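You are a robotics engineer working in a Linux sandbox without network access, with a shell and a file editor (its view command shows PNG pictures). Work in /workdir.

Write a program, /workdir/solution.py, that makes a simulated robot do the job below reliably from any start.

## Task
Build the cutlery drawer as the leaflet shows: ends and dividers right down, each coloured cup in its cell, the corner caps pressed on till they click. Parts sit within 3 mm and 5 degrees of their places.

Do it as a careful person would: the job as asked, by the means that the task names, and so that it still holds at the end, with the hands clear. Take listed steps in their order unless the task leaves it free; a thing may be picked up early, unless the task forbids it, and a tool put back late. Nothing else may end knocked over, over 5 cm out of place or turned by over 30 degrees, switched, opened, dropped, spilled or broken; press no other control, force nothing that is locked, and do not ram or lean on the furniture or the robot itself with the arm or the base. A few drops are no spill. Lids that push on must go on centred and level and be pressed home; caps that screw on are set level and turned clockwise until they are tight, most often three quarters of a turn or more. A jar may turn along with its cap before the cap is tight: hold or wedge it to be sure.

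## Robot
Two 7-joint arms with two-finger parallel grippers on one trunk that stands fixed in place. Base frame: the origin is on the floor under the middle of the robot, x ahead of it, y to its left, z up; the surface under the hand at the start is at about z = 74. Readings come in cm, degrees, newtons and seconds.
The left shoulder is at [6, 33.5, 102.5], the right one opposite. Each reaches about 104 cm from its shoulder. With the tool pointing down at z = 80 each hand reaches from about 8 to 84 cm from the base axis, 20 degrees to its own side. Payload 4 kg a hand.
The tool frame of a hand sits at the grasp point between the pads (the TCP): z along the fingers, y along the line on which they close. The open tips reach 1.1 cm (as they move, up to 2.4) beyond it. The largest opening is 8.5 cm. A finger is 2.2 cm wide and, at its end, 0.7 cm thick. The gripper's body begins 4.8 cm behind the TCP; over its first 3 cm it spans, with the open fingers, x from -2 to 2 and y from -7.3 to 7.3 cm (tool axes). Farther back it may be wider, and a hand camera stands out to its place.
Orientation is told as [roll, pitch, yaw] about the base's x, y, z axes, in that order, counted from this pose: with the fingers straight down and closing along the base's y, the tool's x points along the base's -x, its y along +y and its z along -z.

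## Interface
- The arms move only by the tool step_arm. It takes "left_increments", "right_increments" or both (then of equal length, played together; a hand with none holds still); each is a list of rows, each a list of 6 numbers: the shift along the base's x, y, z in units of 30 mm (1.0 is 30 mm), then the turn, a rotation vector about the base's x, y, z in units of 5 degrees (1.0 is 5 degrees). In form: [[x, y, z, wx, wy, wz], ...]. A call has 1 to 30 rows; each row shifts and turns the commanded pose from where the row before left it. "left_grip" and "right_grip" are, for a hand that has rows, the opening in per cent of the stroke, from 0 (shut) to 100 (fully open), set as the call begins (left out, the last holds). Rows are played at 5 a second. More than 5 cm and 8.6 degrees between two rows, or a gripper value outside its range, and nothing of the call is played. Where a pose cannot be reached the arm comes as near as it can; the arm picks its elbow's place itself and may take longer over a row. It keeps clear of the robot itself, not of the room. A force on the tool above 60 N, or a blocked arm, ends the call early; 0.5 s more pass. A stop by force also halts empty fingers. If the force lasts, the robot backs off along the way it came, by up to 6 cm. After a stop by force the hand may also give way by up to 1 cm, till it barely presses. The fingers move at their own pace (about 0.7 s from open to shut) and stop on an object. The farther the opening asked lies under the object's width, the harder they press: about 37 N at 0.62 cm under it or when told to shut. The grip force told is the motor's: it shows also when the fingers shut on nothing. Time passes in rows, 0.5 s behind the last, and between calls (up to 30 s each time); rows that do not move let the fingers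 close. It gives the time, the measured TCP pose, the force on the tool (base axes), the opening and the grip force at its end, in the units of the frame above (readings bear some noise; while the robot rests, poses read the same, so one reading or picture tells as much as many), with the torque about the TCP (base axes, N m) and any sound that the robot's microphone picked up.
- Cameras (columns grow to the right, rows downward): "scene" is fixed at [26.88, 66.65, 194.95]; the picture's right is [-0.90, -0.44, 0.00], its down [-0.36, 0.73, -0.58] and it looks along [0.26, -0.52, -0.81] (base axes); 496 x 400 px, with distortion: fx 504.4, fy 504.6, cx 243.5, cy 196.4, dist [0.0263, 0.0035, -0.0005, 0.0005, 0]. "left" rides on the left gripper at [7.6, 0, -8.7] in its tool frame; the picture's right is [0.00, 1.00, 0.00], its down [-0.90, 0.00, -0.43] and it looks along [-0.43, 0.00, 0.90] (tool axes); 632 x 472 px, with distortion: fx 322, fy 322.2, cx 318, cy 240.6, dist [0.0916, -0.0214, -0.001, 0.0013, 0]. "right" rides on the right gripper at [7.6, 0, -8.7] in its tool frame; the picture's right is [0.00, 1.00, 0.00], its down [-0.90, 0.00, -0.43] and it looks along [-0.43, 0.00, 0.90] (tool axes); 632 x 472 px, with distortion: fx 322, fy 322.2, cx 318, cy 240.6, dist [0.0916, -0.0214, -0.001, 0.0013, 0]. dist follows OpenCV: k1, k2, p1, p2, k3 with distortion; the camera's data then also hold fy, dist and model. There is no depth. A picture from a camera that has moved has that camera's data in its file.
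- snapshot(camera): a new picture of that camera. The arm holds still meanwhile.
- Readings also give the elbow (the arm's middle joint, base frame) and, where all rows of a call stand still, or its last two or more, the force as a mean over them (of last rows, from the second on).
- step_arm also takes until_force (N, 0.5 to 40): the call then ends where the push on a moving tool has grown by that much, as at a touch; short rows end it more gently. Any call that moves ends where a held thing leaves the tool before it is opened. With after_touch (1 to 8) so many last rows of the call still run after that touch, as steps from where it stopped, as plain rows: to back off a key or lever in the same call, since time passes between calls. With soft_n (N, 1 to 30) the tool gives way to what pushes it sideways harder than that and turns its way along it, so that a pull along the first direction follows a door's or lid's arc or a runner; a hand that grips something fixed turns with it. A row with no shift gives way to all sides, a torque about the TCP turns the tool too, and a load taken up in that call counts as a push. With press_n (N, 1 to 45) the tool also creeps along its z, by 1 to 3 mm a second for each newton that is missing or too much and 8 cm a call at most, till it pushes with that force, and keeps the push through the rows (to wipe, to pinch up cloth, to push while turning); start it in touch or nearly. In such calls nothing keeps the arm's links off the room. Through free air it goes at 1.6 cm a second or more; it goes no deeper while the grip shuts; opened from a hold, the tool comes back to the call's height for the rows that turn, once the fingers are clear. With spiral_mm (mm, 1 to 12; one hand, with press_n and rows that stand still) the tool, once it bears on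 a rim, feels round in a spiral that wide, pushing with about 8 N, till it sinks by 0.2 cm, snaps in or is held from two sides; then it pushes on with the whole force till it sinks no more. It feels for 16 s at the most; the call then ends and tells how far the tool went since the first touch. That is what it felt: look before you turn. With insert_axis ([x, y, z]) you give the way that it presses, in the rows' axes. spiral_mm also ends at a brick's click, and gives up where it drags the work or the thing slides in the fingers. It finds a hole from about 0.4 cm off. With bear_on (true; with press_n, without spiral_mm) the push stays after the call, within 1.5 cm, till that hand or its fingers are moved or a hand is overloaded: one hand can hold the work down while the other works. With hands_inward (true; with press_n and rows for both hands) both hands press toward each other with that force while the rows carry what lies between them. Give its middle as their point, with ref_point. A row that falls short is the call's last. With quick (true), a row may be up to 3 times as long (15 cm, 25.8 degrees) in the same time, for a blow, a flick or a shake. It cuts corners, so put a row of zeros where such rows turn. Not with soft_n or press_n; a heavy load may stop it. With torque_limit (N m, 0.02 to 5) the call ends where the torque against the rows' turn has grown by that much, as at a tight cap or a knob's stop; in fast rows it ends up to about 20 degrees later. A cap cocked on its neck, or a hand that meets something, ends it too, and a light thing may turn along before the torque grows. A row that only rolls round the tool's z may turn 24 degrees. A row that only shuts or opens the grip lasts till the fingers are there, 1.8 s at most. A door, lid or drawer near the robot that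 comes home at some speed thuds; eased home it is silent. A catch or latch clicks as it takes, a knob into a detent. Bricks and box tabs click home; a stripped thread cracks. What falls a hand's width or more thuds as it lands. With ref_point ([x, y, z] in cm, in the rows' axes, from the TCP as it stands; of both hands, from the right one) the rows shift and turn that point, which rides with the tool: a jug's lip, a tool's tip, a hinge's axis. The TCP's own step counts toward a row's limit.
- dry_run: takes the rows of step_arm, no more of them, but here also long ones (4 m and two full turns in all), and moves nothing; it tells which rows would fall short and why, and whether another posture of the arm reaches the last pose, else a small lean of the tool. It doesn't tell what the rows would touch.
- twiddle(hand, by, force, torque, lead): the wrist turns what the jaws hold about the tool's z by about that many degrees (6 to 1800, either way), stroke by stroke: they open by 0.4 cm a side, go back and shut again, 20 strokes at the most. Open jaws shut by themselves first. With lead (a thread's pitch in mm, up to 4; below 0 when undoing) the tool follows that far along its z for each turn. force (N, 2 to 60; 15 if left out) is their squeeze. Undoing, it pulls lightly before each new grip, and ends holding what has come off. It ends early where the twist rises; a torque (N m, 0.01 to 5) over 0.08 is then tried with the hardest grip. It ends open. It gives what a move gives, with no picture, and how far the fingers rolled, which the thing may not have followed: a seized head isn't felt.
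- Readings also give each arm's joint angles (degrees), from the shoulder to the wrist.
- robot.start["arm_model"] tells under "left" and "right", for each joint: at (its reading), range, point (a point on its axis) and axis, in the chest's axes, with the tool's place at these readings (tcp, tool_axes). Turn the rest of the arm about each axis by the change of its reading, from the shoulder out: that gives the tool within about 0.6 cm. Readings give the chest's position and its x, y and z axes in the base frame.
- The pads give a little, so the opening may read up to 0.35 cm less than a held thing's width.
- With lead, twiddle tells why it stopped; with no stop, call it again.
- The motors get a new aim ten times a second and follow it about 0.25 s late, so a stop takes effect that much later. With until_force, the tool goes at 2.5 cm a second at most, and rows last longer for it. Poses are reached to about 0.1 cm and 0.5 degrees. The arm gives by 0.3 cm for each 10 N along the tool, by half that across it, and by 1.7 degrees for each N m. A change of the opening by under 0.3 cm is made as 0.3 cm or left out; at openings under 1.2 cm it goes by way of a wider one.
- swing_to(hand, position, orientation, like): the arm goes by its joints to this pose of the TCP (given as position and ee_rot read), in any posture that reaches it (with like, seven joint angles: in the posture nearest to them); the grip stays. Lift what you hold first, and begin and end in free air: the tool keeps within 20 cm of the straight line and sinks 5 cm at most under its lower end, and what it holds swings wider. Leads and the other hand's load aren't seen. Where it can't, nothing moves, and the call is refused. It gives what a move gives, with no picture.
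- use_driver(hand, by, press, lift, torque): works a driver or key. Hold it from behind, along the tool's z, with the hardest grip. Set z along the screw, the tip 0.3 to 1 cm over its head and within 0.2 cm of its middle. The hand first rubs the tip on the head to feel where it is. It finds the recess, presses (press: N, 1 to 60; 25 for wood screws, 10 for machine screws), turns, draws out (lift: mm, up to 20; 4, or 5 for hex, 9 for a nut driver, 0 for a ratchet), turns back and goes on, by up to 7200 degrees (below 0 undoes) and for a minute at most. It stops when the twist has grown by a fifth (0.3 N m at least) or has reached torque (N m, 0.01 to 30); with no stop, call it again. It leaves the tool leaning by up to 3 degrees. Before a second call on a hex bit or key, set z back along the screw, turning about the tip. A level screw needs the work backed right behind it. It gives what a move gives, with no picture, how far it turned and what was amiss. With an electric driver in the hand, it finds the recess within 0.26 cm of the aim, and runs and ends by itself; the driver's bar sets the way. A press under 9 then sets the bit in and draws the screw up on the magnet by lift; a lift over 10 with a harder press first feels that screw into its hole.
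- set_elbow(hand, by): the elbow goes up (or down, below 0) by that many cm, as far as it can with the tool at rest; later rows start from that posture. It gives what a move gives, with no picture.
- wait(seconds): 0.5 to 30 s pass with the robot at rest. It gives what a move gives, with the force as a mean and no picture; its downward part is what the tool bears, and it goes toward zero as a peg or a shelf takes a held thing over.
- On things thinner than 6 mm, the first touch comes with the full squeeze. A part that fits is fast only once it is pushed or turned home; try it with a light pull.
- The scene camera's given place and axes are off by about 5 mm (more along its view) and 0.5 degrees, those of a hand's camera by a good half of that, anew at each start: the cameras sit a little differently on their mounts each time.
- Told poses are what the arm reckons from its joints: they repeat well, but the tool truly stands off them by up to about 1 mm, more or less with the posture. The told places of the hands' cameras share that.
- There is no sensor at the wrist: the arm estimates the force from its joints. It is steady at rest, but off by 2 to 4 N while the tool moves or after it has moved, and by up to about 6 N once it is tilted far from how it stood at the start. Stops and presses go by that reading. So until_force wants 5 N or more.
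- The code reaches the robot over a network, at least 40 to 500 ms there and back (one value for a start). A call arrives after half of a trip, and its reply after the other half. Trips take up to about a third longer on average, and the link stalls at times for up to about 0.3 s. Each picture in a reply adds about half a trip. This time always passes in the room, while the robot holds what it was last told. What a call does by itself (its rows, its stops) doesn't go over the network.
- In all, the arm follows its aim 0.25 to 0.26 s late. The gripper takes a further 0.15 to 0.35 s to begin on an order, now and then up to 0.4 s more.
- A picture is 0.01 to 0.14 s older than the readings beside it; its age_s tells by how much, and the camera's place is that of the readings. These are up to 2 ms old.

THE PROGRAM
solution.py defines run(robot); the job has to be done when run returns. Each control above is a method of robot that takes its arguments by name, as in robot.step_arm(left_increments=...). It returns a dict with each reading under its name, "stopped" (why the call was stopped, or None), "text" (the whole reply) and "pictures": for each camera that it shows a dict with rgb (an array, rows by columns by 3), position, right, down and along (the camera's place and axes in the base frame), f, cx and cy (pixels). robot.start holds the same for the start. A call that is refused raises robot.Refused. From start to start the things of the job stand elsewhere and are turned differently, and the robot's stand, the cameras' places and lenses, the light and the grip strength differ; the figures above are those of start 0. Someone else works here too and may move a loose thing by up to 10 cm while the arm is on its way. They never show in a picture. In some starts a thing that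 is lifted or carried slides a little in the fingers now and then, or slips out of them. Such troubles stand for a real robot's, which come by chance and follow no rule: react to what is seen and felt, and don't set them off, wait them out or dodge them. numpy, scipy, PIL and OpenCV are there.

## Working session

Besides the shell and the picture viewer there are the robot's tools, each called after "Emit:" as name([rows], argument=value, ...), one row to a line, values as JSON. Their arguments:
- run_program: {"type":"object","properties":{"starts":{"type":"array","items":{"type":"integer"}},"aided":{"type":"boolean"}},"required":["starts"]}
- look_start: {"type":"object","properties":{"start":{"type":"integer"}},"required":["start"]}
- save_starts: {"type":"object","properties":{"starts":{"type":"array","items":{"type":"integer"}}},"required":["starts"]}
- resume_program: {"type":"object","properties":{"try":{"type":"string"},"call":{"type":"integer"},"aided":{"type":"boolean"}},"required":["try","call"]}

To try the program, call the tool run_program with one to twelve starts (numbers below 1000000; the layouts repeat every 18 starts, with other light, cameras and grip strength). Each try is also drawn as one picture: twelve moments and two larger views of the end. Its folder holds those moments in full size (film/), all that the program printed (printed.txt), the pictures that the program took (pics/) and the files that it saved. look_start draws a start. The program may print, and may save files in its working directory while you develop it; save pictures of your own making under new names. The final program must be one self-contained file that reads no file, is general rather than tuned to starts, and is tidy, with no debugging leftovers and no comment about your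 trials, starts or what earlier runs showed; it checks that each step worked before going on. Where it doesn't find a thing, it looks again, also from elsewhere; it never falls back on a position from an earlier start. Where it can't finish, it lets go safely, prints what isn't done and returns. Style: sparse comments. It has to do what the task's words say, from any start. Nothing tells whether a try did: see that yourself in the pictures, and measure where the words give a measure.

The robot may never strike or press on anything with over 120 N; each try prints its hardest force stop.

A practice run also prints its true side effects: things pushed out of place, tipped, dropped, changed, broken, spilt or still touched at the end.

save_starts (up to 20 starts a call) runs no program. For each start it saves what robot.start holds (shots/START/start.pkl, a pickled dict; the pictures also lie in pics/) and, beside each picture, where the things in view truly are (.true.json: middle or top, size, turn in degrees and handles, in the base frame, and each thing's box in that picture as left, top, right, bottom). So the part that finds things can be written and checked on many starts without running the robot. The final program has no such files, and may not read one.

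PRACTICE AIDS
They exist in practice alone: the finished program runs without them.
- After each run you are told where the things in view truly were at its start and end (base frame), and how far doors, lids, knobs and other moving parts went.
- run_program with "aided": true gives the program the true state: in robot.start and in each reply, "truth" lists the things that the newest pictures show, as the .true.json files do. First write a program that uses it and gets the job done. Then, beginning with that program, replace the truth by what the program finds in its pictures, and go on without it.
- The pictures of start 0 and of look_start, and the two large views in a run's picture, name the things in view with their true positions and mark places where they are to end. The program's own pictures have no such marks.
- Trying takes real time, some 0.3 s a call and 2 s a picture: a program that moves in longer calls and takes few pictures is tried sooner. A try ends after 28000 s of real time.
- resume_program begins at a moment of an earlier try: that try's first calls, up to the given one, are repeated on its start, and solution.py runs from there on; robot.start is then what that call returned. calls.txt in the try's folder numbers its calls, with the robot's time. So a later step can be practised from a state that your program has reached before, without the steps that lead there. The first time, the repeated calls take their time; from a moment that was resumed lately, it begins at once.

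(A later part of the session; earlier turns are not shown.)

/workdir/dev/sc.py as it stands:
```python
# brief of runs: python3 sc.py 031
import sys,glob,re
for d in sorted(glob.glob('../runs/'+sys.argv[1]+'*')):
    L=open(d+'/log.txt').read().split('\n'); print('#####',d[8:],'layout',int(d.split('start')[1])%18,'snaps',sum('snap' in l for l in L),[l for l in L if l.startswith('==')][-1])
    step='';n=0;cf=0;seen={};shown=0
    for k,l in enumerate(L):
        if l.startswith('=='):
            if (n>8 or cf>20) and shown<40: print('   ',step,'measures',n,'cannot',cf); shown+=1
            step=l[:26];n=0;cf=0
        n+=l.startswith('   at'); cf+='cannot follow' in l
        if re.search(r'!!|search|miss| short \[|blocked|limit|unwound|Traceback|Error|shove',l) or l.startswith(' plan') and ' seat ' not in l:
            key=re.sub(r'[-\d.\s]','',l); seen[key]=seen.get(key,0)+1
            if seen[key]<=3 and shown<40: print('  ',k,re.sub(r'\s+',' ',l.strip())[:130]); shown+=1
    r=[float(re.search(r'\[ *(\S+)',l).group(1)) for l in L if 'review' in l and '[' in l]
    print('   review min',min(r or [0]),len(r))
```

```bash
cd /workdir/dev; head -c 29000 src/g_job.py
```

```text
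# ---------------------------------------------------------------- the job

AREA = ((18, 102), (-74, 66))
# target, heading, elevation and distance of the left hand's views; the right hand's are their mirror images
SURVEY = (((64, 12, 78), 15, 58, 44), ((54, 36, 76), 75, 66, 42), ((62, 30, 76), 180, 88, 43),
          ((42, 6, 75), -90, 80, 36), ((60, 12, 78), -90, 60, 44), ((50, 42, 75), -90, 82, 44))
PARTS = [("front", "front")] + [(paint + " cup", paint) for paint in CUPS] + [("long divider", "long")] * 2 \
    + [("cross divider", "cross")] * 2 + [("back", "back")] + [("corner cap", "cap")] * 4
SEARCH = ((0, 62), (90, 58), (-90, 58), (180, 82), (45, 42), (-45, 42))
# sideways tries when a part catches on its way in
NUDGES = [(0, 0), (0, 0), (0.2, 0), (-0.2, 0), (0, 0.2), (0, -0.2), (0.38, 0), (-0.38, 0), (0, 0.38), (0, -0.38)]
VANTAGES = np.array([viewing((0, 0, 0), *way) for way in
                     np.random.default_rng(0).uniform((0, 22, 25, -45, -20), (360, 66, 50, 45, 20), (4000, 5))])
SEATED, TRIES = 0.2, 12
AT_SEAT = {False: (0.3, 0.3, 0.3, 2.0, 2.0, 2.0), True: (0.3, 0.3, 0.3, 2.0, 2.0, 0.1)}


class Step:
    def __init__(self, name, paint, seat):
        self.name, self.paint, self.seat, self.part = name, paint, seat, None
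        self.clicked, self.done = False, False


def steps_of(cups):
    return ([Step("the back", "back", shift(END_AT, 0, FLOOR) @ HALF_TURN), Step("the front", "front", shift(-END_AT, 0, FLOOR))]
            + [Step("a cross divider", "cross", shift(x, 0, FLOOR) @ turn(z=90)) for x in CROSS_AT[::-1]]
            + [Step("a long divider", "long", shift(0, y, FLOOR)) for y in (LONG_AT, -LONG_AT)]
            + [Step(f"the {paint} cup", paint, shift(15.1, y, FLOOR)) for paint, y in zip(cups, (6.4, 0, -6.4))]
            + [Step("a corner cap", "cap", shift(x, y, RIM)) for x in (PIN_X, -PIN_X) for y in (PIN_Y, -PIN_Y)])


def feet(thing):
    """The corners of the foot that goes into the seat."""
    if thing.kind == "cap":
        return np.zeros((1, 3))
    if thing.kind == "front":
        return np.array([(0, -9.65, 0), (0, 9.65, 0)])
    return thing.shape.corners[::2]


def press_spots(thing):
    """Where a fingertip may push a part down."""
    top = np.array(EDGES[thing.kind][0].point, float)
    if thing.kind == "cup":
        return [top + rot(Z * 90 * k) @ X * 2.67 for k in range(4)]
    return [top + np.cross(EDGES[thing.kind][0].closing, Z) * along for along in ((8.7, -8.7) if thing.kind == "long" else (1.5, -1.5))]


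def offset_from(thing, T):
    """How far the foot is above that pose, at most and at least, and how far beside it."""
    miss = apply(thing.T, feet(thing)) - apply(T, feet(thing))
    return miss[:, 2].max(), miss[:, 2].min(), np.linalg.norm(miss[:, :2], axis=1).max()


class Builder:
    def __init__(self, robot):
        self.things = []
        self.arms = [Arm(robot, hand, self.things) for hand in HANDS]
        self.arms[0].mate, self.arms[1].mate = self.arms[::-1]
        self.shell, self.steps, self.missing = None, [], []
        self.table = np.zeros((230, 230), np.uint8)

    def scene(self):
        return [t for t in self.things if not t.lost]

    def sweep(self, nudge=(0, 0, 0), swing=0):
        """Pictures of the whole table."""
        views = []
        for arm in self.arms:
            side = SIDE[arm.hand]
            arm.mate.park()
            for target, heading, elevation, distance in SURVEY:
                with contextlib.suppress(Trouble):
                    T = viewing(np.add(target, nudge) * (1, side, 1), (heading + swing) * side, elevation, distance)
                    arm.travel(within_reach(arm.hand, T), OPEN)
                    views.append(arm.look())
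        self.arms[1].park()
        return views

    def survey(self):
        self.shell = Thing("shell", "shell", None)
        leaflet = Thing("leaflet", "leaflet")
        parts = [Thing(name, "cup" if paint in CUPS else paint, None, paint=paint) for name, paint in PARTS]
        views, cups = [], None
        for nudge, swing in (((0, 0, 0), 0), ((-7, 6, 0), 25), ((4, -6, 0), -20)):
            views += self.sweep(nudge, swing)
            for view in views:
                if not view.camera.error.any():
                    find_pads(view)
                    fit([view], [], reaches=(3, 2), calibrate=True)
            learn_table(views)
            if not self.things and find(views, self.shell, [shift(z=TABLE)], [], AREA):
                fit(views, [self.shell], reaches=(4, 3, 2), calibrate=True)
                find_leaflet(views, leaflet, self.shell)
                self.things += [self.shell, leaflet]
            for part in parts:
                rest = shift(z=TABLE + 0.5 * (part.kind in ("long", "cross")))
                if self.things and part not in self.things and find(views, part, [rest], self.things, AREA):
                    self.things.append(part)
            cups = self.things and read_plan(views, leaflet, self.things)
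            if cups and all(part in self.things for part in parts):
                break
        if not cups:
            raise Trouble("the shell or the leaflet is not to be found")
        for kind, name in (("long", "long stand"), ("cross", "short stand")):
            dividers = [t for t in self.things if t.kind == kind]
            if dividers:
                self.things.append(Thing(name, name, None))
                find_stand(views, self.things[-1], dividers, self.things[:-1])
        fit(views, [t for t in self.things if t.kind in DABS], self.things, (3, 2, 2), calibrate=True)
        for t in self.things: dbg("found", t.name, t.T[:3, 3], yaw_of(t.T), evidence(views, t, self.things)[1])  # dbg
        dbg("cams", cups, [a.camera.error for a in self.arms])  # dbg
        corners = np.vstack([apply(t.T, t.shape.corners) for t in self.things if t is not leaflet])
        cv2.fillConvexPoly(self.table, cv2.convexHull(np.int32(np.c_[cells(corners)[::-1]])), 1)
        self.things += [part for part in parts if part not in self.things]
        self.steps = steps_of(cups)

    def watch(self, arm, thing, depth=0.0, skip=0):
        """Takes the arm's camera to where it best pins down a thing, also once the other hand has lowered it."""
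        mate, scene = arm.mate, self.scene()
        poses = pose(apply(thing.T, thing.shape.middle) - Z * depth / 2) @ VANTAGES
        taken = np.r_[balls(mate.hand, mate.T, mate.elbow), balls(mate.hand, raised(mate.T, -depth))]
        clear = (T for T in poses[strain(arm.hand, poses) < 3] if ball_gap(balls(arm.hand, T), taken) > 4.5)
        poses = [T for T in itertools.islice(clear, 110) if arm.room([T], OPEN) > 2.5]
        costs = np.array([strain(arm.hand, T) for T in poses])

        def doubts(what):
            own = insight(mate.imagine(mate.T), what, scene) if mate.load else 0
            return np.array([doubt(own + insight(arm.imagine(T), what, scene), what) for T in poses])

        for sunk in {0, depth}:
            with mate.supposed_at(raised(mate.T, -sunk)), mate.slack() if mate.load else thing.loosened(AT_SEAT[thing.kind == "cap"]):
                costs = costs + 4 * np.log(doubts(thing) + (doubts(self.shell) if sunk < depth else 0) + 0.01)
        if DEBUG: self.ranked = [(costs[i], poses[i]) for i in np.argsort(costs)]; return  # dbg
        return any(arm.visit(poses[i]) for i in np.argsort(costs)[skip:skip + 12])

    def known(self, thing):
        return [t for t in self.scene() if t is not thing and t not in thing.riders]

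    def search(self, thing):
        """Looks for a lost thing round where it last was, and then all over the table."""
        last, views, free = thing.T, [], [arm for arm in self.arms if not arm.load]
        thing.strayed = True

        def look_through(area, high):
            rests = [shift(z=TABLE)] if thing is self.shell else tumbles(thing, high)
            mark = find(views, thing, rests, self.known(thing), area, 12, thing is not self.shell) if len(views) > 1 else 0
            dbg("   search", len(STATES) - 1, len(views), thing.name, mark, *([apply(thing.T, thing.shape.middle), yaw_of(thing.T), tilt_of(thing.T)] if mark else []))  # dbg
            if mark and thing.kind == "back" and last is not None:
                thing.T = min((thing.T, flips(thing)[1]), key=lambda T: norm(gap(last, T)[3:]) + tilt_of(T))
            thing.T = thing.T if mark else last
            return mark

        for arm in self.arms:
            if arm.load:
                with contextlib.suppress(Trouble):
                    arm.travel(within_reach(arm.hand, pose((48, 38 * SIDE[arm.hand], arm.T[2, 3] + 3), arm.T[:3, :3])))
        if last is not None:
            centre = np.r_[apply(last, thing.shape.middle)[:2], TABLE + 2]
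            for arm in sorted(free, key=lambda a: norm(SHOULDER[a.hand] - centre)):
                arm.mate.park()
                views += [arm.look() for way in SEARCH if arm.visit(within_reach(arm.hand, viewing(centre, *way, 37)))]
                follow_knocks(views, self.known(thing), apply(shift(z=TABLE - last[2, 3]) @ last, thing.shape.skin[::9]))
                if look_through(centre[:2, None] + (-24, 24), len(views) > len(SEARCH)) > 0.75:
                    return
        if thing.lost and len(free) > 1:
            views += self.sweep(np.random.default_rng(len(thing.mishaps)).uniform(-5, 5, 3) * (1, 1, 0))
            look_through(AREA, True)
        if thing.lost:
            thing.mishaps.append(np.eye(4))

    def confirm(self, views, thing, steady=True):
        before = thing.T
        if sum(len(outline(view, thing, self.scene())[0]) for view in views) < 12:
            return
        mark = track(views, thing, self.scene(), steady=steady)
        dbg("   seen", len(STATES) - 1, thing.name, thing.T[:3, 3], yaw_of(thing.T), mark)  # dbg
        if mark < ENOUGH.get(thing.kind, 0.5) - 0.1:
            thing.T, thing.lost = before, True
            raise Trouble(f"the {thing.name} is not where it was")

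    def close_on(self, arm, thing, grasp):
        arm.grip(max(0, grasp.width - (0.45 if thing.kind == "cup" else 0.8)))
        dbg("   gripped", arm.width, grasp.width)  # dbg
        if not -0.45 < arm.width - grasp.width < 0.3:
            raise Trouble(f"the grip on the {thing.name} failed")

    def pick(self, move, thing):
        arm, grasp = move.arm, move.grasp
        thing.T = move.start
        width = opening(thing.T @ grasp.T, grasp, self.known(thing))
        thing.mishaps.append(thing.T @ grasp.T)
        arm.mate.park()
        arm.travel(backed_off(thing.T @ grasp.T, 11), OPEN)
        self.confirm([arm.look()], thing)
        if thing.strayed and thing.kind in MOUTHS and turned_over([arm.last_view], thing, self.known(thing)):
            raise Trouble(f"the {thing.name} lies the other way round")
        try:
            arm.play([arm.T] * 2 + between(arm.T, backed_off(thing.T @ grasp.T, max(grasp.depth, 1) + 1.2), 1.5), width, until_force=8)
            self.confirm([arm.look()], thing)
            tool = thing.T @ grasp.T
            above = backed_off(tool, grasp.depth + 0.8)
            arm.play(between(arm.T, above, 0.5) + between(above, tool, 0.45) + [tool], until_force=7)
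            dbg("   round", gap(arm.T, tool))  # dbg
            if norm(gap(arm.T, tool)[:3]) > 0.35:
                raise Trouble(f"the fingers do not get round the {thing.name}")
            self.close_on(arm, thing, grasp)
        except Trouble:
            arm.grip(width)
            arm.line(backed_off(arm.T, grasp.depth + 2), 1.0)
            thing.lost = True
            raise
        thing.mishaps.pop()
        arm.take(thing, grasp)
        arm.line(backed_off(arm.T, 2.5), 0.8)

    def measure(self, arm, watched, play=0.0):
        """Finds the load in the fingers, and the shell if it has that much play, as the holding arm reckons."""
        thing, views = arm.load, [arm.look()] + ([arm.mate.look()] if watched else [])
        views[-1].sway, views[0].sway = (0.1, 0.1), (0.005, 0.005)
        shell, scene, before = self.shell, self.scene(), thing.T
        if thing.kind == "cap":
            thing.T, frame, spans = arm.T @ inv(arm.grasp.T), pose(thing.T[:3, 3]), (0, 0, 1.0, 0, 0, 0)
        else:
            frame, spans = arm.T @ shift(z=1), (1.0, 0, 1.4, 0, 8, 0)
        with arm.slack(), shell.loosened((play, play, 0.1, 0.12, 0.12, 4 * play)):
            shell.T = standing(*shell.T[:2, 3], yaw_of(shell.T))
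            if play > 0.5:
                self.confirm(views, shell, False)
            elif play:
                best_fit(views, [shell], scene)
            mark = track(views, thing, scene, frame, spans)
            best_fit(views, [thing] + [shell] * bool(play), scene)
        if mark < 0.5 and thing.kind != "cap":
            thing.T = before
            feel_around(views, thing, scene, frame, steps_within(thing, (0.6, 0, 0, 60, 0, 0)))
            grope(views, thing, scene)
            mark = evidence(views, thing, scene)[1] * (clearance(apply(frame, [Z * 0]), [thing]) < 1)
            dbg("   groped", mark)  # dbg
        dbg("   in hand", mark, gap(before, thing.T), views[-1].error, shell.T[:3, 3])  # dbg
        if mark < 0.35:
            thing.T = before
            if thing.kind != "cap":
                raise Trouble(f"the {thing.name} is not to be seen in the fingers")
        arm.hold = inv(thing.T) @ arm.T

    def set_in(self, arm, place):
        """Lowers the load to a pose in the shell's axes, stage by stage under both cameras."""
        thing, nudges, goal = arm.load, iter(NUDGES[1:]), place
        entry = (PIN_TOP if thing.kind == "cap" else RIM) - goal[2, 3]
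        stages = {"cap": (-0.9,), "cup": (entry - 2, 0), "long": (entry - 0.9, 3.1, 1.6, -0.35)}.get(thing.kind, (entry - 0.9, 2.5, -0.35))
        stopped, guided, tolerance, was, balks = False, False, 0.11, np.inf, 0

        def aim(height):
            T = raised(self.shell.T @ goal, height)
            if guided:
                T[:2, 3] = thing.T[:2, 3] + np.clip(T[:2, 3] - thing.T[:2, 3], -0.1, 0.1)
            return T @ arm.hold

        arm.travel(aim(entry + 2.2))
        watched = self.watch(arm.mate, thing, entry + 1.6, 3 * len(thing.mishaps) - 3)
        for _ in range(26):
            # between its walls a part cannot be beside its place, whatever the little that shows of the shell says
            guided = thing.kind != "cap" and offset_from(thing, self.shell.T @ goal)[0] < entry - 0.5
            self.measure(arm, watched, 0.1 if guided else 1.0)
            high, low, aside = offset_from(thing, self.shell.T @ goal)
            dbg("   at", high, low, aside, gap(thing.T, self.shell.T @ goal))  # dbg
            balked = high > was - 0.3
            balks += balked
            if guided and high < (0.35 if thing.kind == "cup" else 0.14) + 0.1 * (stopped or balked) and aside < 1.0:
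                return
            if not fits_in(self.shell.T @ place @ arm.hold, ((arm.width, 0),), self.known(thing), -0.1):
                raise Trouble(f"the {thing.name} has slid too far in the fingers")
            if balks > 5:
                break
            outside = low > entry - 0.25 or thing.kind == "cap"
            if low < entry + 0.3 and (outside or aside > 0.6 + 0.4 * guided):
                arm.line(raised(arm.T, entry + 0.8 - low), 0.8)
                goal, guided = shift(*next(nudges, NUDGES[0])) @ place, False
                height = entry + 0.8
            elif outside and high < entry + 1.3 and aside < tolerance and high - low < 2 * tolerance:
                height = stages[0]
            elif outside:
                height, tolerance = entry + 0.8, tolerance + 0.025
            elif balked or stopped and not guided or high - low > (0.9 if thing.kind == "long" else 0.5):
                height = high + 0.9
            else:
                height = next(h for h in stages if h < low - 0.6 or h == stages[-1])
            if posture(arm.hand, aim(height))[0] > STRETCH + 0.7:
                raise Trouble(f"the place of the {thing.name} is out of reach")
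            if height > high - 0.2 or height > entry:
                stopped, was = arm.line(aim(height), 0.8, 2), np.inf
                continue
            was = high
            brink = aim(min(low, max(height + 0.9, 0.9 if thing.kind == "cap" else 0.4)))
            stopped = arm.play(between(arm.T, brink, 0.45) + between(brink, aim(height), 0.15) + [aim(height)],
                               until_force=12 if guided else 8)
            if thing.kind == "cap": dbg("   cap at", offset_from(thing, self.shell.T @ goal))  # dbg
            if thing.kind == "cap" and ("snap" in arm.heard or offset_from(thing, self.shell.T @ goal)[0] < 0.3):
                return
        raise Trouble(f"the {thing.name} does not go in")

    def let_go(self, arm):
        arm.load = None
        arm.grip(arm.grasp.width + LET_GO)
        clear = raised(arm.T, arm.grasp.depth + 1)
        arm.play(between(arm.T, clear, 0.8) + between(clear, within_reach(arm.hand, raised(arm.T, 9)), 2))

    def put_down(self, arm, T):
        thing = arm.load
        arm.travel(raised(T, 2.5 + arm.fumbles) @ arm.hold)
        if thing.kind not in ROUND:
            with contextlib.suppress(Trouble):
                self.measure(arm, self.watch(arm.mate, thing))
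        if thing.lost:
            raise Trouble(f"the {thing.name} slipped out")
        if not arm.line(raised(T, 1.0) @ arm.hold, 0.45, until_force=8):
            arm.line(raised(T, -0.3) @ arm.hold, 0.15, until_force=6)
        dbg("   down", gap(T, thing.T))  # dbg
        if not arm.grasp.seats:
            arm.line(raised(arm.T, 0.25), 0.15)
        self.let_go(arm)
        thing.T, thing.lost = T, bool(not arm.grasp.seats or tilt_of(T) > 1)

    def set_aside(self, arm):
        """Frees a hand of its load: at a clear place, or else right where it is."""
        thing = arm.load
        move = Planner(self.arms, thing).put_away(self.table)
        if move.cost < np.inf and arm.fumbles < 5:
            self.put_down(arm, move.goal)
        else:
            arm.line(within_reach(arm.hand, raised(arm.T, TABLE - arm.T[2, 3])), 0.3, until_force=7)
            self.let_go(arm)
        thing.lost = True

    def hand_over(self, giver, T, grasp):
        """Passes the load to the other hand."""
        thing, taker = giver.load, giver.mate
        taker.park()
        giver.travel(T @ giver.hold)
        taker.travel(thing.T @ grasp.T @ shift(z=-10), OPEN)
        width = grasp.width + SLACKS[0]
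        try:
            self.measure(giver, True)
            tool = thing.T @ grasp.T
            if norm(gap(T, thing.T)[3:]) > 20:
                raise Trouble(f"the {thing.name} has turned in the fingers")
            taker.play([taker.T] * 3 + between(taker.T, tool @ shift(z=-grasp.depth - 2), 1.2), width, until_force=8)
            taker.line(tool, 0.5, until_force=7)
            dbg("   round", gap(taker.T, tool))  # dbg
            if norm(gap(taker.T, tool)[:3]) > 0.5:
                raise Trouble(f"the fingers do not get round the {thing.name}")
            self.close_on(taker, thing, grasp)
        except Trouble:
            taker.grip(width)
            taker.line(T @ grasp.T @ shift(z=-10), 1.2)
            raise
        giver.load = None
        taker.take(thing, grasp)
        giver.grip(giver.grasp.width + 1.5)
        giver.line(giver.T @ shift(z=-10), 1.2)
        giver.park()

    def inspect(self, views, thing, seat):
        """Finds a part at its seat; tells how far above and beside it it is."""
        shell, scene = self.shell, self.scene()
        for view in views:
            view.sway = (0.07, 0.07)
        with shell.loosened((1, 1, 0.1, 0.12, 0.12, 4)), thing.loosened(AT_SEAT[thing.kind == "cap"]):
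            self.confirm(views, shell, False)
            thing.T = shell.T @ seat
            mark = track(views, thing, scene, thing.T, (0.4, 0.4, 2.2 if thing.kind == "cup" else 1.2, 0, 0, 0))
            best_fit(views, [shell, thing], scene)
        high, _, aside = offset_from(thing, shell.T @ seat)
        dbg("   inspect", thing.name, mark, high, aside, gap(shell.T @ seat, thing.T))  # dbg
        return (high, aside) if mark > 0.35 else (np.inf, np.inf)

    def bear_on(self, arm, touch, forces):
        """Pushes down at a pose, harder each time, till there is a click or the tips slide; gives the push."""
        arm.play([arm.T] * 3 + between(arm.T, raised(touch, 0.9), 1.0) + [raised(touch, 0.9)], 0)
        idle = arm.force
        arm.line(raised(touch, -0.8), 0.15, until_force=8)
        dbg("   touched", gap(touch, arm.T)[:3], arm.force)  # dbg
        for force in forces:
            slid = gap(touch, arm.T)
            if "snap" in arm.heard or norm(slid[:2]) > 0.4 or slid[2] < -2.5 or arm.play([arm.T] * 8, press_n=force, insert_axis=[0, 0, -1]):
                break
            dbg("   pressed", force, gap(touch, arm.T)[:3], arm.force)  # dbg
        push = idle - arm.force
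        arm.line(raised(arm.T, 1.8), 0.6)
        return push

    def fingertips(self, thing, points):
        """The arm, and its pose about a point, with which the shut fingertips best reach these points of a thing."""
        options = []
        for arm, twist, lean, heading in itertools.product(self.arms, range(0, 360, 90), (0, 12, 18, 24, 32), range(-45, 46, 15)):
            R = rot(Z * heading) @ rot(Y * -lean) @ rot(Z * twist) @ DOWN
            hold = pose(R=R) @ shift(*-np.r_[np.clip(-R[2, :2] / 0.15, -1, 1) * (0.95, 0.6), tip_reach(0)])
            cost = max(effort(arm, pose(point) @ hold, thing.mishaps) for point in points)
            options.append((cost - 4 * R[2, 1] ** 2 + lean / 10 + 0.3 * arm.parked(), arm, hold))
        for cost, arm, hold in sorted(options, key=lambda o: o[0]):
            if cost < np.inf and all(fits_in(pose(point) @ hold, ((0, 0), (0, 3)), self.known(thing), 0.2) for point in points):
                return arm, hold
        raise Trouble(f"the fingertips cannot get at the {thing.name}")

    def rake(self, thing):
        """Draws a part that the fingers cannot get round away from what it lies against."""
        points = apply(thing.T, thing.shape.skin)
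        crowd = cv2.GaussianBlur(terrain(self.known(thing)) - TABLE, (0, 0), 2) - cv2.GaussianBlur(0.3 * self.table, (0, 0), 6)
        ways = sorted((rot(Z * heading) @ X * 3.5 for heading in range(0, 360, 15)),
                      key=lambda way: crowd[cells(points + way / 2)].sum() + crowd[cells(points + way)].sum())
        way = ways[2 * (len(thing.mishaps) // 3 % 4)]
        plumb = apply(thing.T, thing.shape.middle) + np.arange(0, 10, 0.1)[:, None] * Z
        inside = apply(inv(thing.T), plumb)
        spot = plumb[((inside > thing.shape.lo) & (inside < thing.shape.hi)).all(1)][-1]
        thing.mishaps.append(pose(spot))
        arm, hold = self.fingertips(thing, [spot, spot + way])
        arm.travel(pose(spot + Z * 5) @ hold, 0)
        arm.line(pose(spot - Z * 2) @ hold, 0.2, until_force=6)
        dbg("   rake", spot, way, gap(pose(spot) @ hold, arm.T), arm.force)  # dbg
        arm.line(pose(way) @ arm.T, 0.25, press_n=7, insert_axis=[0, 0, -1])
        dbg("   raked", gap(pose(spot) @ hold, arm.T), arm.force)  # dbg
        arm.line(raised(arm.T, 7), 0.8)

    def press(self, thing, spot, forces):
        """Pushes down on a spot of a part with the shut fingertips; tells whether it clicked."""
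        arm, hold = self.fingertips(thing, [apply(thing.T, spot)])
        thing.mishaps.append(pose(apply(thing.T, spot)) @ hold)
        arm.travel(pose(apply(thing.T, spot) + Z * 7) @ hold, 4.5)
        self.confirm([arm.look()], self.shell)
        touch, arm.heard = pose(apply(thing.T, spot)) @ hold, ""
        if thing.kind == "cap" and hold[2, 2] > -0.99:
            # a tip's edge tilts the cap unless the arm's slanting push is aimed through the pin
            push = self.bear_on(arm, shift(*-0.4 * unit(hold[:2, 2])) @ touch, (15,))
            slant = push[:2] / max(-push[2], 10)
            touch = shift(*-unit(slant) * min(norm(slant), 0.55)) @ touch
            dbg("   slant", slant)  # dbg
        if "snap" not in arm.heard:
            self.bear_on(arm, touch, forces)
        arm.line(within_reach(arm.hand, raised(touch, 8)))
        arm.grip(OPEN)
        return "snap" in arm.heard

    def next_move(self, step):
        """The part to use for a step, and what to do with it first."""
        for thing in self.things:
            if thing.lost and len(thing.mishaps) < 12 and (thing.T is not None and thing not in self.missing or thing is self.shell):
                self.search(thing)
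                self.missing += [thing] * thing.lost
        if self.shell.lost:
            raise Trouble("the shell is not to be found")
        loose = [t for t in self.things if t.paint == step.paint and t.seat is None]
        strays = [t for t in loose if t.strayed and not t.lost and len(t.mishaps) < 5]
        loose, seat = [arm.load for arm in self.arms if arm.load] or strays or loose, self.shell.T @ step.seat
        if all(t.lost for t in loose):
            self.search(loose[0])
        planners, goals = [Planner(self.arms, t) for t in loose if not t.lost], release_poses(loose[0], seat)
        if not planners:
            raise Trouble(f"the {loose[0].name} is not to be found")
        move, planner = min(((p.plan(goals, self.table), p) for p in planners),
                            key=lambda m: m[0].cost + norm(gap(m[1].thing.T, seat)[:2]) / 15 * (step.paint == "cap"))
        if move.cost == np.inf and planner.holder:
            move = planner.put_away(self.table)
        dbg(" plan", step.name, move.cost, move.arm.hand, move.end, move.grasp.width, move.goal is not None and move.goal[:3, 3])  # dbg
        if move.cost == np.inf:
            if planner.thing.strayed and not planner.holder:
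                with contextlib.suppress(Trouble):
                    self.rake(planner.thing)
            planner.thing.lost = not planner.holder
            raise Trouble(f"there is no way to bring the {planner.thing.name} to its place")
        return planner.thing, move

    def bring(self, step):
        """Gets a part to the step's seat, with fresh grips on the way if one grip cannot do."""
        for _ in range(7):
            thing, move = self.next_move(step)
            arm, place = move.arm, inv(self.shell.T) @ move.goal
            if not arm.load:
                self.pick(move, thing)
            thing.mishaps.append(move.goal @ arm.hold)
            arm.heard = ""
            if move.end == "seat":
                self.set_in(arm, place)
                self.let_go(arm)
            elif move.end == "table":
                self.put_down(arm, move.goal)
            else:
                self.hand_over(arm, move.goal, move.onward)
            thing.mishaps.pop()
            if move.end == "seat":
                step.part, step.clicked = thing, "snap" in arm.heard
                step.seat = thing.seat = min(alike(thing, step.seat), key=lambda T: norm(gap(T, place)[3:]))
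                self.shell.riders.append(thing)
                return
        raise Trouble(f"the {thing.name} does not get to its place")

    def settle(self, step):
        """Makes sure that the step's part is right down, and a cap clicked on."""
        thing = step.part
        for attempt in range(4):
            near = [arm for arm in self.arms if not arm.parked()]
            if attempt or not near:
                near = [arm for arm in self.arms if self.watch(arm, thing, skip=2 * attempt)]
            high, aside = self.inspect([arm.look() for arm in near], thing, step.seat)
            if high < np.inf:
                thing.seat = inv(self.shell.T) @ thing.T
            if high < (0.45 if thing.kind == "cap" else SEATED) and aside < 0.3 and (thing.kind != "cap" or step.clicked):
                thing.seat = thing.seat if thing.kind == "cup" else step.seat
                thing.T, step.done = self.shell.T @ thing.seat, True
                return
            if thing.kind == "cap" and high < 0.45 and aside < 0.4:
                thing.seat = raised(step.seat, 0.1)
                step.clicked = self.press(thing, Z * 1.3, (24, 31, 38, 45))
            elif attempt and thing.kind != "cap" and high < 2.5 and aside < 0.5:
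                self.press(thing, max(press_spots(thing), key=lambda spot: apply(thing.T, spot)[2]), (8 + 6 * attempt,))
            elif attempt:
                break
        if thing.kind == "cap" and high < 0.45 and aside < 0.3:
            raise Trouble(f"the {thing.name} has not clicked")
        self.shell.riders.remove(thing)
        step.part, thing.seat, thing.lost = None, None, True
        raise Trouble(f"the {thing.name} is not in its place")

    def carry_out(self, step):
        for _ in range(TRIES):
            checkpoint(self, step)  # dbg
            try:
                if self.shell.lost:
                    self.sear
```

```bash
cd /workdir/dev; tail -c +29001 src/g_job.py
```

```text
ch(self.shell)
                for arm in self.arms:
                    if arm.load and (arm.fumbles > 2 or arm.load.paint != step.paint):
                        self.set_aside(arm)
                if not step.part:
                    self.bring(step)
                self.settle(step)
                return True
            except FAULTS as trouble:
                print(f"Trying again with {step.name}: {trouble}.")
                dbg("!!", trouble if isinstance(trouble, Trouble) else __import__("traceback").format_exc())  # dbg
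                for arm in self.arms:
                    arm.fumbles += 1
        return False

    def build(self):
        for step in self.steps:
            if not step.done and not self.carry_out(step) and step.paint in ("back", "front", "cross", "long"):
                break

    def withdraw(self):
        """Puts down what is still held and takes both hands away."""
        for arm in self.arms * 6:
            with contextlib.suppress(*FAULTS):
                if arm.load:
                    arm.fumbles += 1
                    self.set_aside(arm)
        for arm in self.arms:
            with contextlib.suppress(Trouble):
                arm.park()

    def review(self):
        """A last look at the whole drawer; tells whether a part has to be seen to again."""
        views = []
        for arm in self.arms:
            side = SIDE[arm.hand]
            poses = [viewing(self.shell.T[:3, 3] + (0, aside * side, 6), heading * side, elevation, 46)
                     for aside, heading, elevation in itertools.product((15, 20), (-10, 15, 35), (45, 55))]
            if any(map(arm.visit, sorted(poses, key=lambda T: strain(arm.hand, T)))):
                views.append(arm.look())
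        self.confirm(views, self.shell, False)
        for step in self.steps: dbg("   review", step.name, step.done and np.round(evidence(views, step.part, self.scene()), 2))  # dbg
        amiss = [step for step in self.steps if step.done and evidence(views, step.part, self.scene())[0] < -12]
        for step in amiss:
            step.done = False
        return bool(amiss)


def run(robot):
    builder = Builder(robot)
    try:
        builder.survey()
        builder.build()
        builder.withdraw()
        if builder.review():
            builder.build()
            builder.withdraw()
    except FAULTS as trouble:
        print(f"Not done: {trouble}.")
        dbg("!!", __import__("traceback").format_exc())  # dbg
        builder.withdraw()
    for step in builder.steps:
        if not step.done:
            print(f"Not done: {step.name} is not in its place.")
```

Emit:
run_program(starts=[95,96,97,98,99,100])

```text
start 95: the program ran to its end; ended at 1284 s after 584 calls; force stops 0; side effects: none; picture: runs/052_start95/film.png
truly, at the start (base frame, cm): drawer shell middle [51.9, -4.3, 78.1], turned 87.0 degrees; drawer back middle [53.8, -28.4, 77.3], turned -93.0 degrees; cutlery drawer front middle [62.7, 25.9, 78.6], turned -89.0 degrees; cross divider middle [60.1, -35.7, 77.2], turned 11.0 degrees; long divider middle [30.5, -10.7, 77.2], turned -87.0 degrees; cross divider middle [61.0, -40.1, 77.2], turned 11.0 degrees; long divider middle [35.0, -10.4, 77.2], turned -87.0 degrees; drawer cup middle [43.5, 27.4, 77.3], turned -83.0 degrees; drawer cup middle [71.0, 39.4, 77.3], turned 180.0 degrees; drawer cup middle [41.9, 37.3, 77.3], turned -159.0 degrees; corner cap middle [31.4, 31.3, 74.6], turned -89.0 degrees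; corner cap middle [31.2, 19.3, 74.6], turned -110.0 degrees; corner cap middle [38.8, -40.1, 74.6], turned 100.0 degrees; corner cap middle [43.6, -54.8, 74.6], turned -60.0 degrees; short stand middle [60.5, -37.9, 75.0], turned 11.0 degrees; long stand middle [32.7, -10.6, 75.0], turned -87.0 degrees
truly, at the end (base frame, cm): drawer shell middle [51.8, -4.5, 78.1], turned 87.0 degrees; drawer back middle [52.8, 14.1, 78.1], turned -93.0 degrees; cutlery drawer front middle [50.6, -26.0, 79.4], turned 87.0 degrees; cross divider middle [52.4, 7.4, 77.5], turned -3.0 degrees; long divider middle [54.9, -4.7, 77.5], turned 87.0 degrees; cross divider middle [52.1, 1.0, 77.5], turned -3.0 degrees; long divider middle [48.5, -4.3, 77.5], turned 87.0 degrees; drawer cup middle [59.0, 10.3, 78.1], turned 177.0 degrees; drawer cup middle [52.5, 10.6, 78.1], turned 177.0 degrees; drawer cup middle [46.2, 10.9, 78.1], turned 176.0 degrees; corner cap middle [62.9, 13.5, 82.2], turned 145.0 degrees; corner cap middle [42.7, 14.6, 82.2], turned -113.0 degrees; corner cap middle [40.7, -22.5, 82.2], turned -162.0 degrees; corner cap middle [60.8, -23.7, 82.2], turned 17.0 degrees; long stand middle [32.7, -10.6, 75.0], turned -86.0 degrees

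start 96: the program ran to its end; ended at 1533 s after 812 calls; force stops 0; side effects: none; picture: runs/052_start96/film.png
truly, at the start (base frame, cm): drawer shell middle [68.0, 4.1, 78.1], turned -90.0 degrees; drawer back middle [69.0, -23.0, 77.3], turned -78.0 degrees; cutlery drawer front middle [74.5, 30.8, 78.6], turned 88.0 degrees; cross divider middle [60.9, -33.5, 77.2], turned -5.0 degrees; long divider middle [47.7, -7.3, 77.2], turned -91.0 degrees; cross divider middle [60.5, -37.9, 77.2], turned -5.0 degrees; long divider middle [52.2, -7.4, 77.2], turned -91.0 degrees; drawer cup middle [64.0, 40.5, 77.3], turned 156.0 degrees; drawer cup middle [80.9, 41.3, 77.3], turned -137.0 degrees; drawer cup middle [51.7, 38.8, 77.3], turned -169.0 degrees; corner cap middle [45.3, 33.3, 74.6], turned -23.0 degrees; corner cap middle [57.6, 31.2, 74.6], turned 51.0 degrees; corner cap middle [43.3, -27.5, 74.6], turned 171.0 degrees; corner cap middle [46.9, -32.8, 74.6], turned 178.0 degrees; long stand middle [49.9, -7.4, 75.0], turned -91.0 degrees; short stand middle [60.7, -35.7, 75.0], turned -5.0 degrees
truly, at the end (base frame, cm): drawer shell middle [68.1, 4.4, 78.1], turned -90.0 degrees; drawer back middle [68.2, -14.3, 78.1], turned 90.0 degrees; cutlery drawer front middle [67.9, 25.9, 79.4], turned -90.0 degrees; cross divider middle [68.2, -7.5, 77.5], turned 0.0 degrees; long divider middle [71.3, 4.4, 77.5], turned -90.0 degrees; cross divider middle [68.1, -1.1, 77.5], turned 0.0 degrees; long divider middle [64.9, 4.4, 77.5], turned -90.0 degrees; drawer cup middle [61.7, -10.7, 78.1], turned -89.0 degrees; drawer cup middle [68.3, -10.7, 78.1], turned -180.0 degrees; drawer cup middle [74.7, -10.7, 78.1], turned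 -90.0 degrees; corner cap middle [57.8, 22.9, 82.2], turned 119.0 degrees; corner cap middle [78.0, 23.0, 82.2], turned 21.0 degrees; corner cap middle [58.1, -14.3, 82.2], turned -169.0 degrees; corner cap middle [78.3, -14.2, 82.2], turned -72.0 degrees; long stand middle [49.9, -7.4, 75.0], turned -91.0 degrees
Trying again with the red cup: the red cup has slid too far in the fingers.
Trying again with the red cup: the red cup slipped out.

start 97: the program ran to its end; ended at 1175 s after 529 calls; force stops 0; side effects: none; picture: runs/052_start97/film.png
truly, at the start (base frame, cm): drawer shell middle [57.3, -0.1, 78.1], turned -103.0 degrees; drawer back middle [63.7, -27.3, 77.3], turned -101.0 degrees; cutlery drawer front middle [46.9, 33.9, 78.6], turned -90.0 degrees; cross divider middle [64.3, -34.0, 77.2], turned 8.0 degrees; long divider middle [33.8, -7.3, 77.2], turned -86.0 degrees; cross divider middle [64.9, -38.4, 77.2], turned 8.0 degrees; long divider middle [38.3, -7.0, 77.2], turned -86.0 degrees; drawer cup middle [55.6, 43.1, 77.3], turned -102.0 degrees; drawer cup middle [77.9, 39.3, 77.3], turned -10.0 degrees; drawer cup middle [36.1, 47.9, 77.3], turned 94.0 degrees; corner cap middle [30.0, 20.8, 74.6], turned 134.0 degrees; corner cap middle [43.5, 26.2, 74.6], turned -106.0 degrees; corner cap middle [28.0, -18.9, 74.6], turned -137.0 degrees; corner cap middle [36.6, -31.6, 74.6], turned 127.0 degrees; long stand middle [36.0, -7.1, 75.0], turned -86.0 degrees; short stand middle [64.6, -36.2, 75.0], turned 8.0 degrees
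truly, at the end (base frame, cm): drawer shell middle [57.3, -0.2, 78.1], turned -102.0 degrees; drawer back middle [53.2, -18.3, 78.1], turned 78.0 degrees; cutlery drawer front middle [61.9, 20.8, 79.4], turned -102.0 degrees; cross divider middle [54.7, -11.8, 77.5], turned -13.0 degrees; long divider middle [60.4, -0.9, 77.5], turned -103.0 degrees; cross divider middle [56.1, -5.6, 77.5], turned -13.0 degrees; long divider middle [54.1, 0.5, 77.5], turned -103.0 degrees; drawer cup middle [47.7, -13.6, 78.1], turned 78.0 degrees; drawer cup middle [54.0, -14.9, 78.1], turned -12.0 degrees; drawer cup middle [60.3, -16.4, 78.1], turned -13.0 degrees; corner cap middle [51.4, 20.1, 82.2], turned 74.0 degrees; corner cap middle [71.2, 15.8, 82.2], turned 33.0 degrees; corner cap middle [43.4, -16.2, 82.2], turned -86.0 degrees; corner cap middle [63.1, -20.5, 82.2], turned 47.0 degrees; long stand middle [36.0, -7.1, 75.0], turned -86.0 degrees

start 98: the program ran to its end; ended at 1123 s after 580 calls; force stops 0; side effects: none; picture: runs/052_start98/film.png
truly, at the start (base frame, cm): drawer shell middle [57.1, -8.0, 78.1], turned -92.0 degrees; drawer back middle [54.9, -33.3, 77.3], turned -92.0 degrees; cutlery drawer front middle [56.1, 21.2, 78.6], turned -104.0 degrees; cross divider middle [58.4, -38.4, 77.2], turned -8.0 degrees; long divider middle [33.3, -5.5, 77.2], turned -92.0 degrees; cross divider middle [57.8, -42.9, 77.2], turned -8.0 degrees; long divider middle [37.8, -5.7, 77.2], turned -92.0 degrees; drawer cup middle [50.1, 44.7, 77.3], turned 117.0 degrees; drawer cup middle [61.6, 33.1, 77.3], turned -82.0 degrees; drawer cup middle [40.6, 33.9, 77.3], turned -116.0 degrees; corner cap middle [40.4, 23.8, 74.6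], turned -152.0 degrees; corner cap middle [30.2, 19.7, 74.6], turned 170.0 degrees; corner cap middle [34.1, -34.6, 74.6], turned 43.0 degrees; corner cap middle [41.6, -43.6, 74.6], turned -22.0 degrees; long stand middle [35.6, -5.6, 75.0], turned -92.0 degrees; drawer leaflet middle [81.8, -11.6, 87.3], turned -90.0 degrees
truly, at the end (base frame, cm): drawer shell middle [57.1, -6.1, 78.1], turned -90.0 degrees; drawer back middle [57.1, -24.7, 78.1], turned 90.0 degrees; cutlery drawer front middle [57.0, 15.4, 79.4], turned -90.0 degrees; cross divider middle [57.1, -11.6, 77.5], turned 0.0 degrees; long divider middle [53.9, -6.1, 77.5], turned -90.0 degrees; cross divider middle [57.1, -18.0, 77.5], turned 0.0 degrees; long divider middle [60.3, -6.1, 77.5], turned -90.0 degrees; drawer cup middle [50.8, -21.2, 78.1], turned 91.0 degrees; drawer cup middle [57.2, -21.1, 78.1], turned 90.0 degrees; drawer cup middle [63.6, -21.1, 78.1], turned -90.0 degrees; corner cap middle [67.1, 12.6, 82.2], turned -34.0 degrees; corner cap middle [46.9, 12.5, 82.2], turned 100.0 degrees; corner cap middle [47.1, -24.7, 82.2], turned 62.0 degrees; corner cap middle [67.3, -24.6, 82.2], turned -42.0 degrees; long stand middle [35.6, -5.6, 75.0], turned -92.0 degrees
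Trying again with the yellow cup: the yellow cup is not where it was.

start 99: the program ran to its end; ended at 1711 s after 815 calls; force stops 0; side effects: none; picture: runs/052_start99/film.png
truly, at the start (base frame, cm): drawer shell middle [71.9, -1.2, 78.1], turned 100.0 degrees; drawer back middle [72.0, -30.6, 77.3], turned -72.0 degrees; cutlery drawer front middle [63.7, 26.1, 78.6], turned -88.0 degrees; cross divider middle [70.8, -41.1, 77.2], turned -6.0 degrees; long divider middle [49.0, -4.8, 77.2], turned -87.0 degrees; cross divider middle [70.4, -45.6, 77.2], turned -6.0 degrees; long divider middle [53.5, -4.5, 77.2], turned -87.0 degrees; drawer cup middle [81.6, 33.1, 77.3], turned 85.0 degrees; drawer cup middle [68.7, 46.3, 77.3], turned 116.0 degrees; drawer cup middle [59.4, 38.8, 77.3], turned 131.0 degrees; corner cap middle [49.1, 36.2, 74.6], turned 80.0 degrees; corner cap middle [53.2, 17.0, 74.6], turned 74.0 degrees; corner cap middle [54.9, -38.6, 74.6], turned -105.0 degrees; corner cap middle [46.8, -39.8, 74.6], turned 24.0 degrees; long stand middle [51.2, -4.6, 75.0], turned -87.0 degrees; short stand middle [70.6, -43.4, 75.0], turned -6.0 degrees
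truly, at the end (base frame, cm): drawer shell middle [72.0, -1.1, 78.1], turned 101.0 degrees; drawer back middle [68.6, 17.2, 78.1], turned -79.0 degrees; cutlery drawer front middle [75.9, -22.2, 79.4], turned 101.0 degrees; cross divider middle [71.0, 4.3, 77.5], turned 10.0 degrees; long divider middle [68.9, -1.7, 77.5], turned 101.0 degrees; cross divider middle [69.8, 10.6, 77.5], turned 10.0 degrees; long divider middle [75.2, -0.5, 77.5], turned 101.0 degrees; drawer cup middle [75.5, 15.0, 78.1], turned 100.0 degrees; drawer cup middle [69.2, 13.8, 78.1], turned 101.0 degrees; drawer cup middle [63.0, 12.6, 78.1], turned -169.0 degrees; corner cap middle [78.5, 19.0, 82.2], turned -77.0 degrees; corner cap middle [58.7, 15.3, 82.2], turned -4.0 degrees; corner cap middle [65.5, -21.2, 82.2], turned 166.0 degrees; corner cap middle [85.4, -17.5, 82.2], turned -33.0 degrees; long stand middle [51.2, -4.6, 75.0], turned -87.0 degrees
Trying again with the front: the front slipped out.
Trying again with the teal cup: the teal cup has slid too far in the fingers.
Trying again with a corner cap: the corner cap slipped out.

start 100: the program ran to its end; ended at 1506 s after 683 calls; force stops 0; side effects: none; picture: runs/052_start100/film.png
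truly, at the start (base frame, cm): drawer shell middle [67.7, -1.8, 78.1], turned 85.0 degrees; drawer back middle [70.1, -32.0, 77.3], turned -98.0 degrees; cutlery drawer front middle [73.0, 26.5, 78.6], turned 83.0 degrees; cross divider middle [65.3, -39.8, 77.2], turned 3.0 degrees; long divider middle [45.6, -5.3, 77.2], turned -94.0 degrees; cross divider middle [65.6, -44.3, 77.2], turned 3.0 degrees; long divider middle [50.1, -5.5, 77.2], turned -94.0 degrees; drawer cup middle [72.2, 36.2, 77.3], turned -76.0 degrees; drawer cup middle [79.5, 49.1, 77.3], turned 6.0 degrees; drawer cup middle [53.8, 37.5, 77.3], turned -92.0 degrees; corner cap middle [46.8, 16.1, 74.6], turned 4.0 degrees; corner cap middle [49.8, 20.4, 74.6], turned 16.0 degrees; corner cap middle [53.5, -29.5, 74.6], turned 146.0 degrees; corner cap middle [46.9, -26.9, 74.6], turned 55.0 degrees; long stand middle [47.9, -5.4, 75.0], turned -94.0 degrees; short stand middle [65.4, -42.1, 75.0], turned 3.0 degrees
truly, at the end (base frame, cm): drawer shell middle [67.7, -1.9, 78.1], turned 85.0 degrees; drawer back middle [69.3, 16.6, 78.1], turned -95.0 degrees; cutlery drawer front middle [65.8, -23.3, 79.4], turned 85.0 degrees; cross divider middle [68.2, 3.6, 77.5], turned -5.0 degrees; long divider middle [64.5, -1.6, 77.5], turned 85.0 degrees; cross divider middle [68.7, 9.9, 77.6], turned -5.0 degrees; long divider middle [70.9, -2.2, 77.5], turned 85.0 degrees; drawer cup middle [75.4, 12.6, 78.1], turned -96.0 degrees; drawer cup middle [69.0, 13.1, 78.1], turned -95.0 degrees; drawer cup middle [62.6, 13.6, 78.1], turned -95.0 degrees; corner cap middle [79.4, 15.7, 82.2], turned 88.0 degrees; corner cap middle [59.2, 17.5, 82.2], turned -127.0 degrees; corner cap middle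 [56.0, -19.6, 82.2], turned -158.0 degrees; corner cap middle [76.1, -21.3, 82.3], turned -39.0 degrees; long stand middle [47.9, -5.4, 75.0], turned -94.0 degrees
Trying again with the teal cup: the teal cup slipped out.
Trying again with the teal cup: the teal cup has slid too far in the fingers.
Trying again with a corner cap: the corner cap does not go in.
```

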